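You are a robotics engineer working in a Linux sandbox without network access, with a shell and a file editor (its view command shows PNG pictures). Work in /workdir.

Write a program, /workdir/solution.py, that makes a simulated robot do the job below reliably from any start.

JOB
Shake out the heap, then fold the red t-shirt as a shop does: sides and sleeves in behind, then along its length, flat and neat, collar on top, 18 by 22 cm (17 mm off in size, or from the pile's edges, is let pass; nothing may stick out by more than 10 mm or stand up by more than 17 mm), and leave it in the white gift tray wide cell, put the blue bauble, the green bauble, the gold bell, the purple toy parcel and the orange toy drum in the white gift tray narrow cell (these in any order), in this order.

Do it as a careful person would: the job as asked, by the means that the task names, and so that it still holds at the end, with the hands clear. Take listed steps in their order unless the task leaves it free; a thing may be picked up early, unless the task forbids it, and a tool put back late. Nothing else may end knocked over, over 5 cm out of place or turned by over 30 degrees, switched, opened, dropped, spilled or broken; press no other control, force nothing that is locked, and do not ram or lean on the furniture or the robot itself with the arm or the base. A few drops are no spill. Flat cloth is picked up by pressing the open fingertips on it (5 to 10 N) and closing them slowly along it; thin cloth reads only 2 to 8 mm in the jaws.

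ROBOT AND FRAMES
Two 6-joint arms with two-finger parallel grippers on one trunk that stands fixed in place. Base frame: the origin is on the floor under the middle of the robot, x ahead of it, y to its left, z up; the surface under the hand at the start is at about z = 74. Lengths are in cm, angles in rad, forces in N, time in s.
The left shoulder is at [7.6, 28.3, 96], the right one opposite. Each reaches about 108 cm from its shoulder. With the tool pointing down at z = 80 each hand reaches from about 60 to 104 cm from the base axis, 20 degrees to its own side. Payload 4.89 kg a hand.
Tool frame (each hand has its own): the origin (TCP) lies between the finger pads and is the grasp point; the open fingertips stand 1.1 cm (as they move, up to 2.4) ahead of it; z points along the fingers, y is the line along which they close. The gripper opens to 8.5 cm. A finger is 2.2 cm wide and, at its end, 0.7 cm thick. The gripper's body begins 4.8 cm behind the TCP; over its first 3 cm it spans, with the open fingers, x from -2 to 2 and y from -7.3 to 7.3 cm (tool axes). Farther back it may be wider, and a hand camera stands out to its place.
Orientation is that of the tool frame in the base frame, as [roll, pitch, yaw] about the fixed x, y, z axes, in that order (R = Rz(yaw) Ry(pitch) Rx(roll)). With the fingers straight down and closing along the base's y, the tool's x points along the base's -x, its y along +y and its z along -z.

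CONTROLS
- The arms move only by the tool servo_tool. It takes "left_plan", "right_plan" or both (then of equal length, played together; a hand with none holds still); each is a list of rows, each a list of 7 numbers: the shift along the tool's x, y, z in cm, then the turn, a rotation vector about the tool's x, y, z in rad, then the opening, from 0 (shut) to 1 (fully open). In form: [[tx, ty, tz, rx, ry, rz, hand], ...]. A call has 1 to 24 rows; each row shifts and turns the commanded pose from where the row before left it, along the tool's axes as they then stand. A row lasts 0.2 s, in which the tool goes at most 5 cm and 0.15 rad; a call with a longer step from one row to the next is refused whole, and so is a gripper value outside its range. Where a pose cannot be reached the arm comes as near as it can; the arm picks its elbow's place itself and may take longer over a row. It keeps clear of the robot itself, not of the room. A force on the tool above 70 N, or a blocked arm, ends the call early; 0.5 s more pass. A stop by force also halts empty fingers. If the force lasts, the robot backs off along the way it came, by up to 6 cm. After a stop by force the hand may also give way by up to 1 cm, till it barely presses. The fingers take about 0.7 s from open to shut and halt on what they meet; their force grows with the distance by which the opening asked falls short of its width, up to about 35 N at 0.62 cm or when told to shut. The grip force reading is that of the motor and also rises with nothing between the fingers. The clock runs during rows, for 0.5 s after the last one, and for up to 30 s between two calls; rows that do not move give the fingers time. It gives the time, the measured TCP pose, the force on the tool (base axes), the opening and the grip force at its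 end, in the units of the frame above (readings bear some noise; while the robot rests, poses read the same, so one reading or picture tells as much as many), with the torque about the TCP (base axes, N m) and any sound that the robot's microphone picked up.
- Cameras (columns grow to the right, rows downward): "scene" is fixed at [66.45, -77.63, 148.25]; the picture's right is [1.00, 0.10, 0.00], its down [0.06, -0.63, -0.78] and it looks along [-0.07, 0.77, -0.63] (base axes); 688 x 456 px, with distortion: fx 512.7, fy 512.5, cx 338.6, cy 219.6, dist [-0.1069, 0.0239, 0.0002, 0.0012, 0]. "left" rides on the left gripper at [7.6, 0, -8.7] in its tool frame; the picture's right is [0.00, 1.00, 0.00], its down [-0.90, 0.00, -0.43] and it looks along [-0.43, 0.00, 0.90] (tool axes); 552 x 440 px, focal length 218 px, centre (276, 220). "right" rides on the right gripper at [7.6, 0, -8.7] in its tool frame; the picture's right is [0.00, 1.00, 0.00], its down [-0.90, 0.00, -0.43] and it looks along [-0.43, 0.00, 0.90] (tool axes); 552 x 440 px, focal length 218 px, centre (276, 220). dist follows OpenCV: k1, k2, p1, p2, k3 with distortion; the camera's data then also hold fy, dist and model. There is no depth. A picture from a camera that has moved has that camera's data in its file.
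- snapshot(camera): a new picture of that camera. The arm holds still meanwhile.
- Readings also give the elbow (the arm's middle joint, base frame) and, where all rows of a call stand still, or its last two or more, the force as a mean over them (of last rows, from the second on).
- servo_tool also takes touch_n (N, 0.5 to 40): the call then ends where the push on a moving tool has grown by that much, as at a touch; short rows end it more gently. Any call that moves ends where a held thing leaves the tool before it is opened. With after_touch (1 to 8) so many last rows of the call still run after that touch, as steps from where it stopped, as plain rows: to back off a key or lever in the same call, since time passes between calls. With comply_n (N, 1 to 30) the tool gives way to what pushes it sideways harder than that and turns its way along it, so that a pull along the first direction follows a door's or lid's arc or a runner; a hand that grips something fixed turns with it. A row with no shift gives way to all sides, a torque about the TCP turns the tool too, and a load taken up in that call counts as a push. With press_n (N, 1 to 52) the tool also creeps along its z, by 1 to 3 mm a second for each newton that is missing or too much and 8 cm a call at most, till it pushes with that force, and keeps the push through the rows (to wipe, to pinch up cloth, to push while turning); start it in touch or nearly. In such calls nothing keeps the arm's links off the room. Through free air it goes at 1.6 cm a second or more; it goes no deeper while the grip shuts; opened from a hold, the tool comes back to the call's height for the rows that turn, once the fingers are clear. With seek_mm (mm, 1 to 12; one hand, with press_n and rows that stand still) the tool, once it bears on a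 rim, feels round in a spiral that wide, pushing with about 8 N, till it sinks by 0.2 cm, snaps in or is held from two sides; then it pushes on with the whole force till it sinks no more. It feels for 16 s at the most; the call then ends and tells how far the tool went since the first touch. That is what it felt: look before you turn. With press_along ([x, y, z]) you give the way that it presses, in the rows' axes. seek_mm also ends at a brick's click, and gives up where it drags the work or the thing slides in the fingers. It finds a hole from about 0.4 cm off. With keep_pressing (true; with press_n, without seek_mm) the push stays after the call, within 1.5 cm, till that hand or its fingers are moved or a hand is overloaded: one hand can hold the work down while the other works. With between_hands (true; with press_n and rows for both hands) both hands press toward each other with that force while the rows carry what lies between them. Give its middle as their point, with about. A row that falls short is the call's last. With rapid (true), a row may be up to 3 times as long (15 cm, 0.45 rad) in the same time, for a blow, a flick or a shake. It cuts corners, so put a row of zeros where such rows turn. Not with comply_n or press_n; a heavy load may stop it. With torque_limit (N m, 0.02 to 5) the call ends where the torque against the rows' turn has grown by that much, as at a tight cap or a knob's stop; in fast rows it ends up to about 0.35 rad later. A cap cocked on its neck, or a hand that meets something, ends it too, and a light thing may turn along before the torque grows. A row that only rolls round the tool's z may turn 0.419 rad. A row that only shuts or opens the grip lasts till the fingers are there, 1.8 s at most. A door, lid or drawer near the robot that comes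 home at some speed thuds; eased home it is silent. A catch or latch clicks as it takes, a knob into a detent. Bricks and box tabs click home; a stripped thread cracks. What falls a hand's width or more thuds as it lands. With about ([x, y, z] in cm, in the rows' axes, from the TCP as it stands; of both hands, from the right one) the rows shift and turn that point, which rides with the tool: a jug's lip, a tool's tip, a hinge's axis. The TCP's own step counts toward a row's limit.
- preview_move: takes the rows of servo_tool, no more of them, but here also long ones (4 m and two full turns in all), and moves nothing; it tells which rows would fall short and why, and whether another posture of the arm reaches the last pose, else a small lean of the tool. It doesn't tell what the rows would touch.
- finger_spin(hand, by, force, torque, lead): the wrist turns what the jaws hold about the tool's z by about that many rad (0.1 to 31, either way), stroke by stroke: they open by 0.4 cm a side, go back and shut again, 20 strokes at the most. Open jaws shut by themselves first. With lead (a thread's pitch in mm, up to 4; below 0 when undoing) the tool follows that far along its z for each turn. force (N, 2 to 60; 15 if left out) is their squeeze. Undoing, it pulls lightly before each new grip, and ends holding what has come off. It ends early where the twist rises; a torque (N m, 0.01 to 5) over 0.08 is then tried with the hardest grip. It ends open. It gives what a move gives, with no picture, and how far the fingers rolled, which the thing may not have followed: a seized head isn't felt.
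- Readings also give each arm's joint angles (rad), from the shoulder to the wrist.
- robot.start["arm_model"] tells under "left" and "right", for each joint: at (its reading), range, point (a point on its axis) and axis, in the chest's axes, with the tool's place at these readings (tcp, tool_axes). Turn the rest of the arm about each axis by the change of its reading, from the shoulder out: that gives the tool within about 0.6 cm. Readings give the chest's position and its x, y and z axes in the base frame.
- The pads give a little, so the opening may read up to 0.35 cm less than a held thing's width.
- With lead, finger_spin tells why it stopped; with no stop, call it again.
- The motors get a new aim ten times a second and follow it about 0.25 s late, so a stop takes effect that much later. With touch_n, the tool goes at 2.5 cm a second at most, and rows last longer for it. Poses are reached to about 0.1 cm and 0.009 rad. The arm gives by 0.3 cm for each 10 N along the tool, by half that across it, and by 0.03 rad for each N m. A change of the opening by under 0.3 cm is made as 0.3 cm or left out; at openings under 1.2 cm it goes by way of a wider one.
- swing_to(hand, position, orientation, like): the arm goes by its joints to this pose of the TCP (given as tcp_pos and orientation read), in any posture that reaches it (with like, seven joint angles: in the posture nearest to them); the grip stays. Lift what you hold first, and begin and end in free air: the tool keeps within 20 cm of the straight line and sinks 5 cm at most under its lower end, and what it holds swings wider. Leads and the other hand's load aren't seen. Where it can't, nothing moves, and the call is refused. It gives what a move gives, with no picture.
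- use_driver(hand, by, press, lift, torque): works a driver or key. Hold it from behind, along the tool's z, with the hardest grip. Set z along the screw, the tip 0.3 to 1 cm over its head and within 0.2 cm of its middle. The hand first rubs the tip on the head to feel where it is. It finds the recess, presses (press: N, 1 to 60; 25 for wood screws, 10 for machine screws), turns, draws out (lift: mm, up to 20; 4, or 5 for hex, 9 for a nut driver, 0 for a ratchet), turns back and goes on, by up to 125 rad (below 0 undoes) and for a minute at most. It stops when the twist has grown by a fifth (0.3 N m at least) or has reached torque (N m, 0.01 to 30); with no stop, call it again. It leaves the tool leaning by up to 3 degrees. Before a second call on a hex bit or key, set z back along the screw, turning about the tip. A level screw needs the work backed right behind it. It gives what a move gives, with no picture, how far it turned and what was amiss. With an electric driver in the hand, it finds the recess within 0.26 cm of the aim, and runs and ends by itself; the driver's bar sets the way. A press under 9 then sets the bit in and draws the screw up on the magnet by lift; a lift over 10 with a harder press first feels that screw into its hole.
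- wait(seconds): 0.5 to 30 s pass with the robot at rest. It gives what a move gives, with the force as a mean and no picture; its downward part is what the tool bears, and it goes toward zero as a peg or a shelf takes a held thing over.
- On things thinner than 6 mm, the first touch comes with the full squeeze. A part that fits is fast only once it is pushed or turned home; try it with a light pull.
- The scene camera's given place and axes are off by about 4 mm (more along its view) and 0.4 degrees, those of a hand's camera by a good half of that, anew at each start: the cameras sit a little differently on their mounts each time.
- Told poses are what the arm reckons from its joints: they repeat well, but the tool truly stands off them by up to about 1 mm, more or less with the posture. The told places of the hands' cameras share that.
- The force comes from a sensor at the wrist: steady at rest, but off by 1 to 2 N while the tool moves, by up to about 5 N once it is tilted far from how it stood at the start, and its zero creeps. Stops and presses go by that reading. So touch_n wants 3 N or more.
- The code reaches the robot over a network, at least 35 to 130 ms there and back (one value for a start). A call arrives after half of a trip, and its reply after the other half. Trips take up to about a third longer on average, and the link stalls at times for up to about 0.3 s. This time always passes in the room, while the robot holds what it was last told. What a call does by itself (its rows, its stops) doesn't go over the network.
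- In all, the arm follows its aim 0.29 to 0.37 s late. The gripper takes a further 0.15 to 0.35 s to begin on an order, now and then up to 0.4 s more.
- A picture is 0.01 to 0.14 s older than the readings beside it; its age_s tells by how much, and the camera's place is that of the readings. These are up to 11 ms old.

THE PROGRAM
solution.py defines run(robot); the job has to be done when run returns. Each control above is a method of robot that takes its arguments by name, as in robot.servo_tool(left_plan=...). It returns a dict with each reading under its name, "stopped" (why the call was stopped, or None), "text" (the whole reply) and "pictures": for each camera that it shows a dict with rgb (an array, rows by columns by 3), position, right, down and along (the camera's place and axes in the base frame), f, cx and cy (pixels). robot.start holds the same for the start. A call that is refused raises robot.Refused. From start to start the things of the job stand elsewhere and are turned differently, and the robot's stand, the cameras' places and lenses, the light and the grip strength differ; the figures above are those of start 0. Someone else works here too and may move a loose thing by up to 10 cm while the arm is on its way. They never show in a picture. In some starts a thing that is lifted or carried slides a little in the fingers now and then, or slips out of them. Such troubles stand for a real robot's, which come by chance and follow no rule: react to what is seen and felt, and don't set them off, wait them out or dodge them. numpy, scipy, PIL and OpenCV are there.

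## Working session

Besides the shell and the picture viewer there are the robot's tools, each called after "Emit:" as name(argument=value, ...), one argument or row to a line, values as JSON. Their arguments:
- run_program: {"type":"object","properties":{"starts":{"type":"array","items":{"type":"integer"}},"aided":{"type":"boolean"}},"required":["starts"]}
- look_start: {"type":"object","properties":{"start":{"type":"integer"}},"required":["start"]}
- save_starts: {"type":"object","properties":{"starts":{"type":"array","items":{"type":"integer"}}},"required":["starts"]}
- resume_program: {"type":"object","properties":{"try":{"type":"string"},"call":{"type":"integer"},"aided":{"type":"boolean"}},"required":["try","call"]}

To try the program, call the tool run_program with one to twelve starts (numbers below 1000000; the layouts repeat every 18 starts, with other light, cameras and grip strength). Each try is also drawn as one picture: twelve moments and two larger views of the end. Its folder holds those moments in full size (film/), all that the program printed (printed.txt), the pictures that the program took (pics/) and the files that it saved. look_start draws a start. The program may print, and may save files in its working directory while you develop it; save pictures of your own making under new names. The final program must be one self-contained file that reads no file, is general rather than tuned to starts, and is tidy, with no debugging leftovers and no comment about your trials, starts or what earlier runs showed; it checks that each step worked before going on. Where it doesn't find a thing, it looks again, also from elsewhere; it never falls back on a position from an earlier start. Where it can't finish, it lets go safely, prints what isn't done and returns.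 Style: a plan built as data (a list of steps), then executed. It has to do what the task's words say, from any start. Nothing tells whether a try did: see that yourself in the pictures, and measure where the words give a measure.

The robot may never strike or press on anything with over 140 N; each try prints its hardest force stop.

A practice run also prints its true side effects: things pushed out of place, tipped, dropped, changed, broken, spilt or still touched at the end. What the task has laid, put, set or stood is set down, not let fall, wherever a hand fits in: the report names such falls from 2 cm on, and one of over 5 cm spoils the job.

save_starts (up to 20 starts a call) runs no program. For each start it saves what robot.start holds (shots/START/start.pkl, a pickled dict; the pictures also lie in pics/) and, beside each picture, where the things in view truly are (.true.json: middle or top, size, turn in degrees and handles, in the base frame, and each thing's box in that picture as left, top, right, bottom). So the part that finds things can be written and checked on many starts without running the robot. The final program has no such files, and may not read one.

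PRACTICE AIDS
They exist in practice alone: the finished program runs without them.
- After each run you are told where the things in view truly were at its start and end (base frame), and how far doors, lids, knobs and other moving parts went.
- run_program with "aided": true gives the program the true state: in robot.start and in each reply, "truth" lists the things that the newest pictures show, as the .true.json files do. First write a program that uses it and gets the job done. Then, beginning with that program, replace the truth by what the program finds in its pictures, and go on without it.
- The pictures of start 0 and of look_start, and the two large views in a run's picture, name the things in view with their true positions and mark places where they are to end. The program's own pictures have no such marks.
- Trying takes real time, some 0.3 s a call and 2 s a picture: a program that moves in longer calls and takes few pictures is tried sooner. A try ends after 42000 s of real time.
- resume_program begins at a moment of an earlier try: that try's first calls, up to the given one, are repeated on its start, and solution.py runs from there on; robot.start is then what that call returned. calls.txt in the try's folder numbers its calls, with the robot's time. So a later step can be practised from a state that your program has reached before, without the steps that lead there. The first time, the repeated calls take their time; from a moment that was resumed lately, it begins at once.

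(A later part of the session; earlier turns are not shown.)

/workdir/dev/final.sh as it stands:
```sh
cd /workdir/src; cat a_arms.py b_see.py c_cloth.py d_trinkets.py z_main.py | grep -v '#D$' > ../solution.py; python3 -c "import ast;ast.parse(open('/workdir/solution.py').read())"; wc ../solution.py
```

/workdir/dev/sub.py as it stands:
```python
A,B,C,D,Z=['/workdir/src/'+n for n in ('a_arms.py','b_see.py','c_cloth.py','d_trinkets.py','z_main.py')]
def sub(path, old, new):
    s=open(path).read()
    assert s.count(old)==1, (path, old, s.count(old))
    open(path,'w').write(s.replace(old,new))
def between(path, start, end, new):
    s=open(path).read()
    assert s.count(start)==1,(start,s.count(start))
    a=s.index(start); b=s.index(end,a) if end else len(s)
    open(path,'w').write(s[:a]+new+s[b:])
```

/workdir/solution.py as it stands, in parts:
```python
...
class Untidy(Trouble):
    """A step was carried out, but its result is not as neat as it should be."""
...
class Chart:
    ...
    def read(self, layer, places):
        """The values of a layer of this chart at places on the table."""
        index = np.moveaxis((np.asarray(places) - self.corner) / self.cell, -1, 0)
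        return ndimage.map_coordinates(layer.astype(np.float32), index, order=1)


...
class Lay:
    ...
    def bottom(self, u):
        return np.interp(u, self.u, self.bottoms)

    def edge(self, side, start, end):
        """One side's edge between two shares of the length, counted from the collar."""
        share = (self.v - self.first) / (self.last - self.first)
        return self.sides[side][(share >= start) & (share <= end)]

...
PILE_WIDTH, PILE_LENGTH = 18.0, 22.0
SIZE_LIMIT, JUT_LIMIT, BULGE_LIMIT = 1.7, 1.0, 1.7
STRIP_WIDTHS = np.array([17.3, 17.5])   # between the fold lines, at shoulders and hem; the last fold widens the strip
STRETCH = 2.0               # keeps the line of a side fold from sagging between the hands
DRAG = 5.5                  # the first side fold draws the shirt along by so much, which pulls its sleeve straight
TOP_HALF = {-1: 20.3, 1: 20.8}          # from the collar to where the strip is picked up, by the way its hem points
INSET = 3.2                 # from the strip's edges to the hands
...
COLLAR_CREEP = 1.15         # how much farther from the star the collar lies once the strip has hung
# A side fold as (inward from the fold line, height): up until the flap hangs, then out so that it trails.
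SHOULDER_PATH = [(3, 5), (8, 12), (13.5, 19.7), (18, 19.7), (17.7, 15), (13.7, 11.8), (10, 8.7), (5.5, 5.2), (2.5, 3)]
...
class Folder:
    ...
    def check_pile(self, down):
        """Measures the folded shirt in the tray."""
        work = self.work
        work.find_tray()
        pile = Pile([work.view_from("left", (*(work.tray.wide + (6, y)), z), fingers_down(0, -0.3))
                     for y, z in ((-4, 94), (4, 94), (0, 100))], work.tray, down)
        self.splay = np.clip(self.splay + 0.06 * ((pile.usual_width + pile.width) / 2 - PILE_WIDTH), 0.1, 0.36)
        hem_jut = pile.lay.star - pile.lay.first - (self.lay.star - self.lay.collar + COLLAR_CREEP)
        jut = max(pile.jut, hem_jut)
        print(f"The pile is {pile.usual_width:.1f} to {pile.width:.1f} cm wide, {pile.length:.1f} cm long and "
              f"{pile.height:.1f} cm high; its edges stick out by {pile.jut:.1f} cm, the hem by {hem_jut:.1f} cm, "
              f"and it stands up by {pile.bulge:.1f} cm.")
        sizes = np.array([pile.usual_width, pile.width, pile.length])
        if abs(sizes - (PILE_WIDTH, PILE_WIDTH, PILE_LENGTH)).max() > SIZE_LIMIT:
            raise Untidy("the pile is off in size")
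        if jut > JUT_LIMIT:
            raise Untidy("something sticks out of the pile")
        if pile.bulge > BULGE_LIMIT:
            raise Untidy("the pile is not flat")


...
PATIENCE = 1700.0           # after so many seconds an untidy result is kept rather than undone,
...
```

View /workdir/pics/m.png

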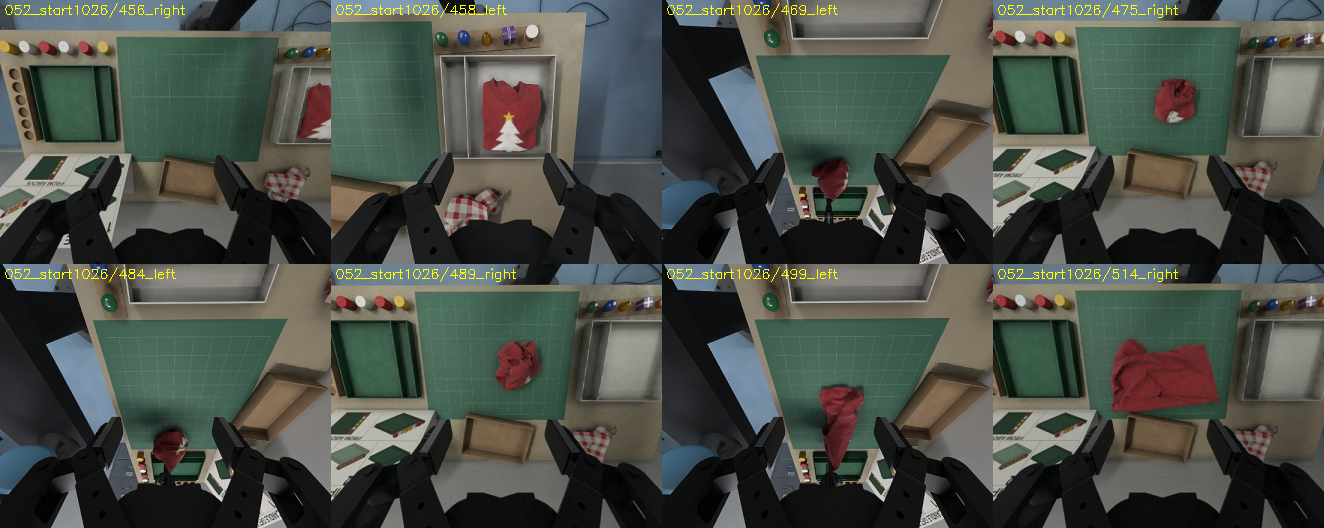

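```bash
cd /workdir; python3 - <<'E'
exec(open('dev/sub.py').read())
sub(C,'''SIZE_LIMIT, JUT_LIMIT, BULGE_LIMIT = 1.7, 1.0, 1.7
''','''SIZE_LIMIT, JUT_LIMIT, BULGE_LIMIT = 1.7, 1.0, 1.7
DOUBT = 0.25                # how far off a measure of the pile may be
''')
sub(C,'TOP_HALF = {-1: 20.3, 1: 20.8}','TOP_HALF = {-1: 20.1, 1: 20.8}')
sub(C,'''# A side fold as (inward''','''BEND = 1.9                  # the length of cloth that the last fold takes up
# A side fold as (inward''')
sub(C,'''        """Measures the folded shirt in the tray."""''','''        """Measures the folded shirt in the tray. While time is plenty, it has to be within its limits beyond doubt."""''')
between(C,'''        hem_jut = pile.lay.star - pile.lay.first''',None,'''        lay, to_collar = pile.lay, self.lay.star - self.lay.collar
        jut = max(pile.jut, abs(lay.star - lay.first - to_collar - COLLAR_CREEP))
        top_half = np.median(lay.bottom(lay.neck + np.linspace(-6, 6))) - lay.star + to_collar
        hem_gap = max(0.0, 2 * top_half + BEND - self.lay.length)
        print(f"The pile is {pile.usual_width:.1f} to {pile.width:.1f} cm wide, {pile.length:.1f} cm long and "
              f"{pile.height:.1f} cm high; it sticks out by {jut:.1f} cm, stands up by {pile.bulge:.1f} cm, "
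              f"and its hem ends {hem_gap:.1f} cm short of the edge.")
        sizes = np.array([pile.usual_width, pile.width, pile.length])
        excess, what = max((abs(sizes - (PILE_WIDTH, PILE_WIDTH, PILE_LENGTH)).max() - SIZE_LIMIT, "its size"),
                           (hem_gap - SIZE_LIMIT, "its hem"), (jut - JUT_LIMIT, "sticking out"),
                           (pile.bulge - BULGE_LIMIT, "standing up"))
        if excess > (-DOUBT if work.reading["clock"] < PATIENCE / 2 else 0):
            raise Untidy(f"the pile is {'over' if excess > 0 else 'too near'} the limit for {what}")
''')
E
bash dev/final.sh; python3 dev/lint.py | tail -4; awk 'length>120' solution.py; grep -n "DEBUG\|DEV\|truth\|\.say(\| open(" solution.py; cat dev/replay.py
for s in 1022 1023 1025; do echo == $s; python3 dev/replay.py 052_start$s 2>&1 | grep -A1 -m1 "The pile"; done & for s in 1027 1028 1029 1030; do python3 dev/replay.py 052_start$s 2>&1 | grep -A1 -m1 "The pile" | sed "s/^/$s /" >> /tmp/r.txt; done; wait; cat /tmp/r.txt | tail -8
```

```text
 1316  8329 69742 ../solution.py
unused globals []
unused attrs []
unknown attrs []
long lines 0
"""dry run: ideal servo, hand pictures of a run replayed in order"""
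import sys,os,pickle,glob,time,traceback
sys.path.insert(0,'/workdir/dev'); os.makedirs('/tmp/replay',exist_ok=True); os.chdir('/tmp/replay')
from tools import load
exec(open('/workdir/solution.py').read())
R='/workdir/runs/%s/pics/'%sys.argv[1]
class Fake:
    class Refused(Exception): pass
    def __init__(s):
        s.start=pickle.load(open('/workdir/shots/12/start.pkl','rb')); s.r=dict(s.start); s.n=0; s.thick=0.3
        s.q={h:[f for f in sorted(glob.glob(R+'*%s.png'%h)) if '/000_' not in f] for h in HANDS}
    def snapshot(s,camera):
        if camera=='scene': return {}
        if not s.q[camera]: raise SystemExit('out of pictures')
        return {'pictures':{camera:load(s.q[camera].pop(0))}}
    def preview_move(s,**k):
        assert all(len(v)<=24 for v in k.values()) and len({len(v) for v in k.values()})==1
        return {'text':'fine'}
    def servo_tool(s,**k):
        r=s.r=dict(s.r); r['stopped']=None; s.n+=1
        assert len({len(v) for n,v in k.items() if 'plan' in n})==1
        for h in HANDS:
            rows=k.get(h+'_plan')
            if not rows: continue
            assert len(rows)<=24
            if 'touch_n' in k: rows=rows[:-2]; r['stopped']='as much as was asked'
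            p=np.array(r[h+'_tcp_pos'],float); R=Rotation.from_euler('xyz',r[h+'_orientation']).as_matrix()
            for w in rows:
                m=3 if k.get('rapid') else 1
                assert np.linalg.norm(w[:3])<=5*m and np.linalg.norm(w[3:6])<=.15*m,w
                p=p+R@w[:3]; R=R@turn(w[3:6])
            r[h+'_tcp_pos']=p.tolist(); r[h+'_orientation']=Rotation.from_matrix(R).as_euler('xyz').tolist(); r[h+'_opening']=max(s.thick,rows[-1][6]*8.5)
        r['clock']+=0.2*max(len(v) for n,v in k.items() if 'plan' in n)+0.6
        return r
open('log.txt','w')
f=Fake()
Packer.gripping=lambda s:True
run(f)
== 1022
The pile is 17.3 to 17.6 cm wide, 20.7 cm long and 4.0 cm high; it sticks out by 1.1 cm, stands up by 0.8 cm, and its hem ends 0.0 cm short of the edge.
 245 s  Could not fold it into the wide cell: the pile is over the limit for sticking out.
== 1023
The pile is 17.8 to 18.2 cm wide, 21.5 cm long and 4.3 cm high; it sticks out by 0.7 cm, stands up by 1.3 cm, and its hem ends 1.2 cm short of the edge.
 234 s  Done: fold it into the wide cell.
== 1025
The pile is 17.4 to 18.6 cm wide, 22.5 cm long and 4.3 cm high; it sticks out by 1.3 cm, stands up by 1.0 cm, and its hem ends 4.7 cm short of the edge.
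 156 s  Could not fold it into the wide cell: the pile is over the limit for its hem.
1027 The pile is 17.1 to 17.5 cm wide, 20.9 cm long and 3.9 cm high; it sticks out by 1.0 cm, stands up by 1.1 cm, and its hem ends 0.0 cm short of the edge.
1027  208 s  Could not fold it into the wide cell: the pile is over the limit for sticking out.
1028 The pile is 17.9 to 18.4 cm wide, 21.0 cm long and 4.0 cm high; it sticks out by 0.7 cm, stands up by 1.0 cm, and its hem ends 0.0 cm short of the edge.
1028  154 s  Done: fold it into the wide cell.
1030 The pile is 16.8 to 17.9 cm wide, 20.8 cm long and 3.9 cm high; it sticks out by 0.7 cm, stands up by 0.9 cm, and its hem ends 0.0 cm short of the edge.
1030  235 s  Done: fold it into the wide cell.
```

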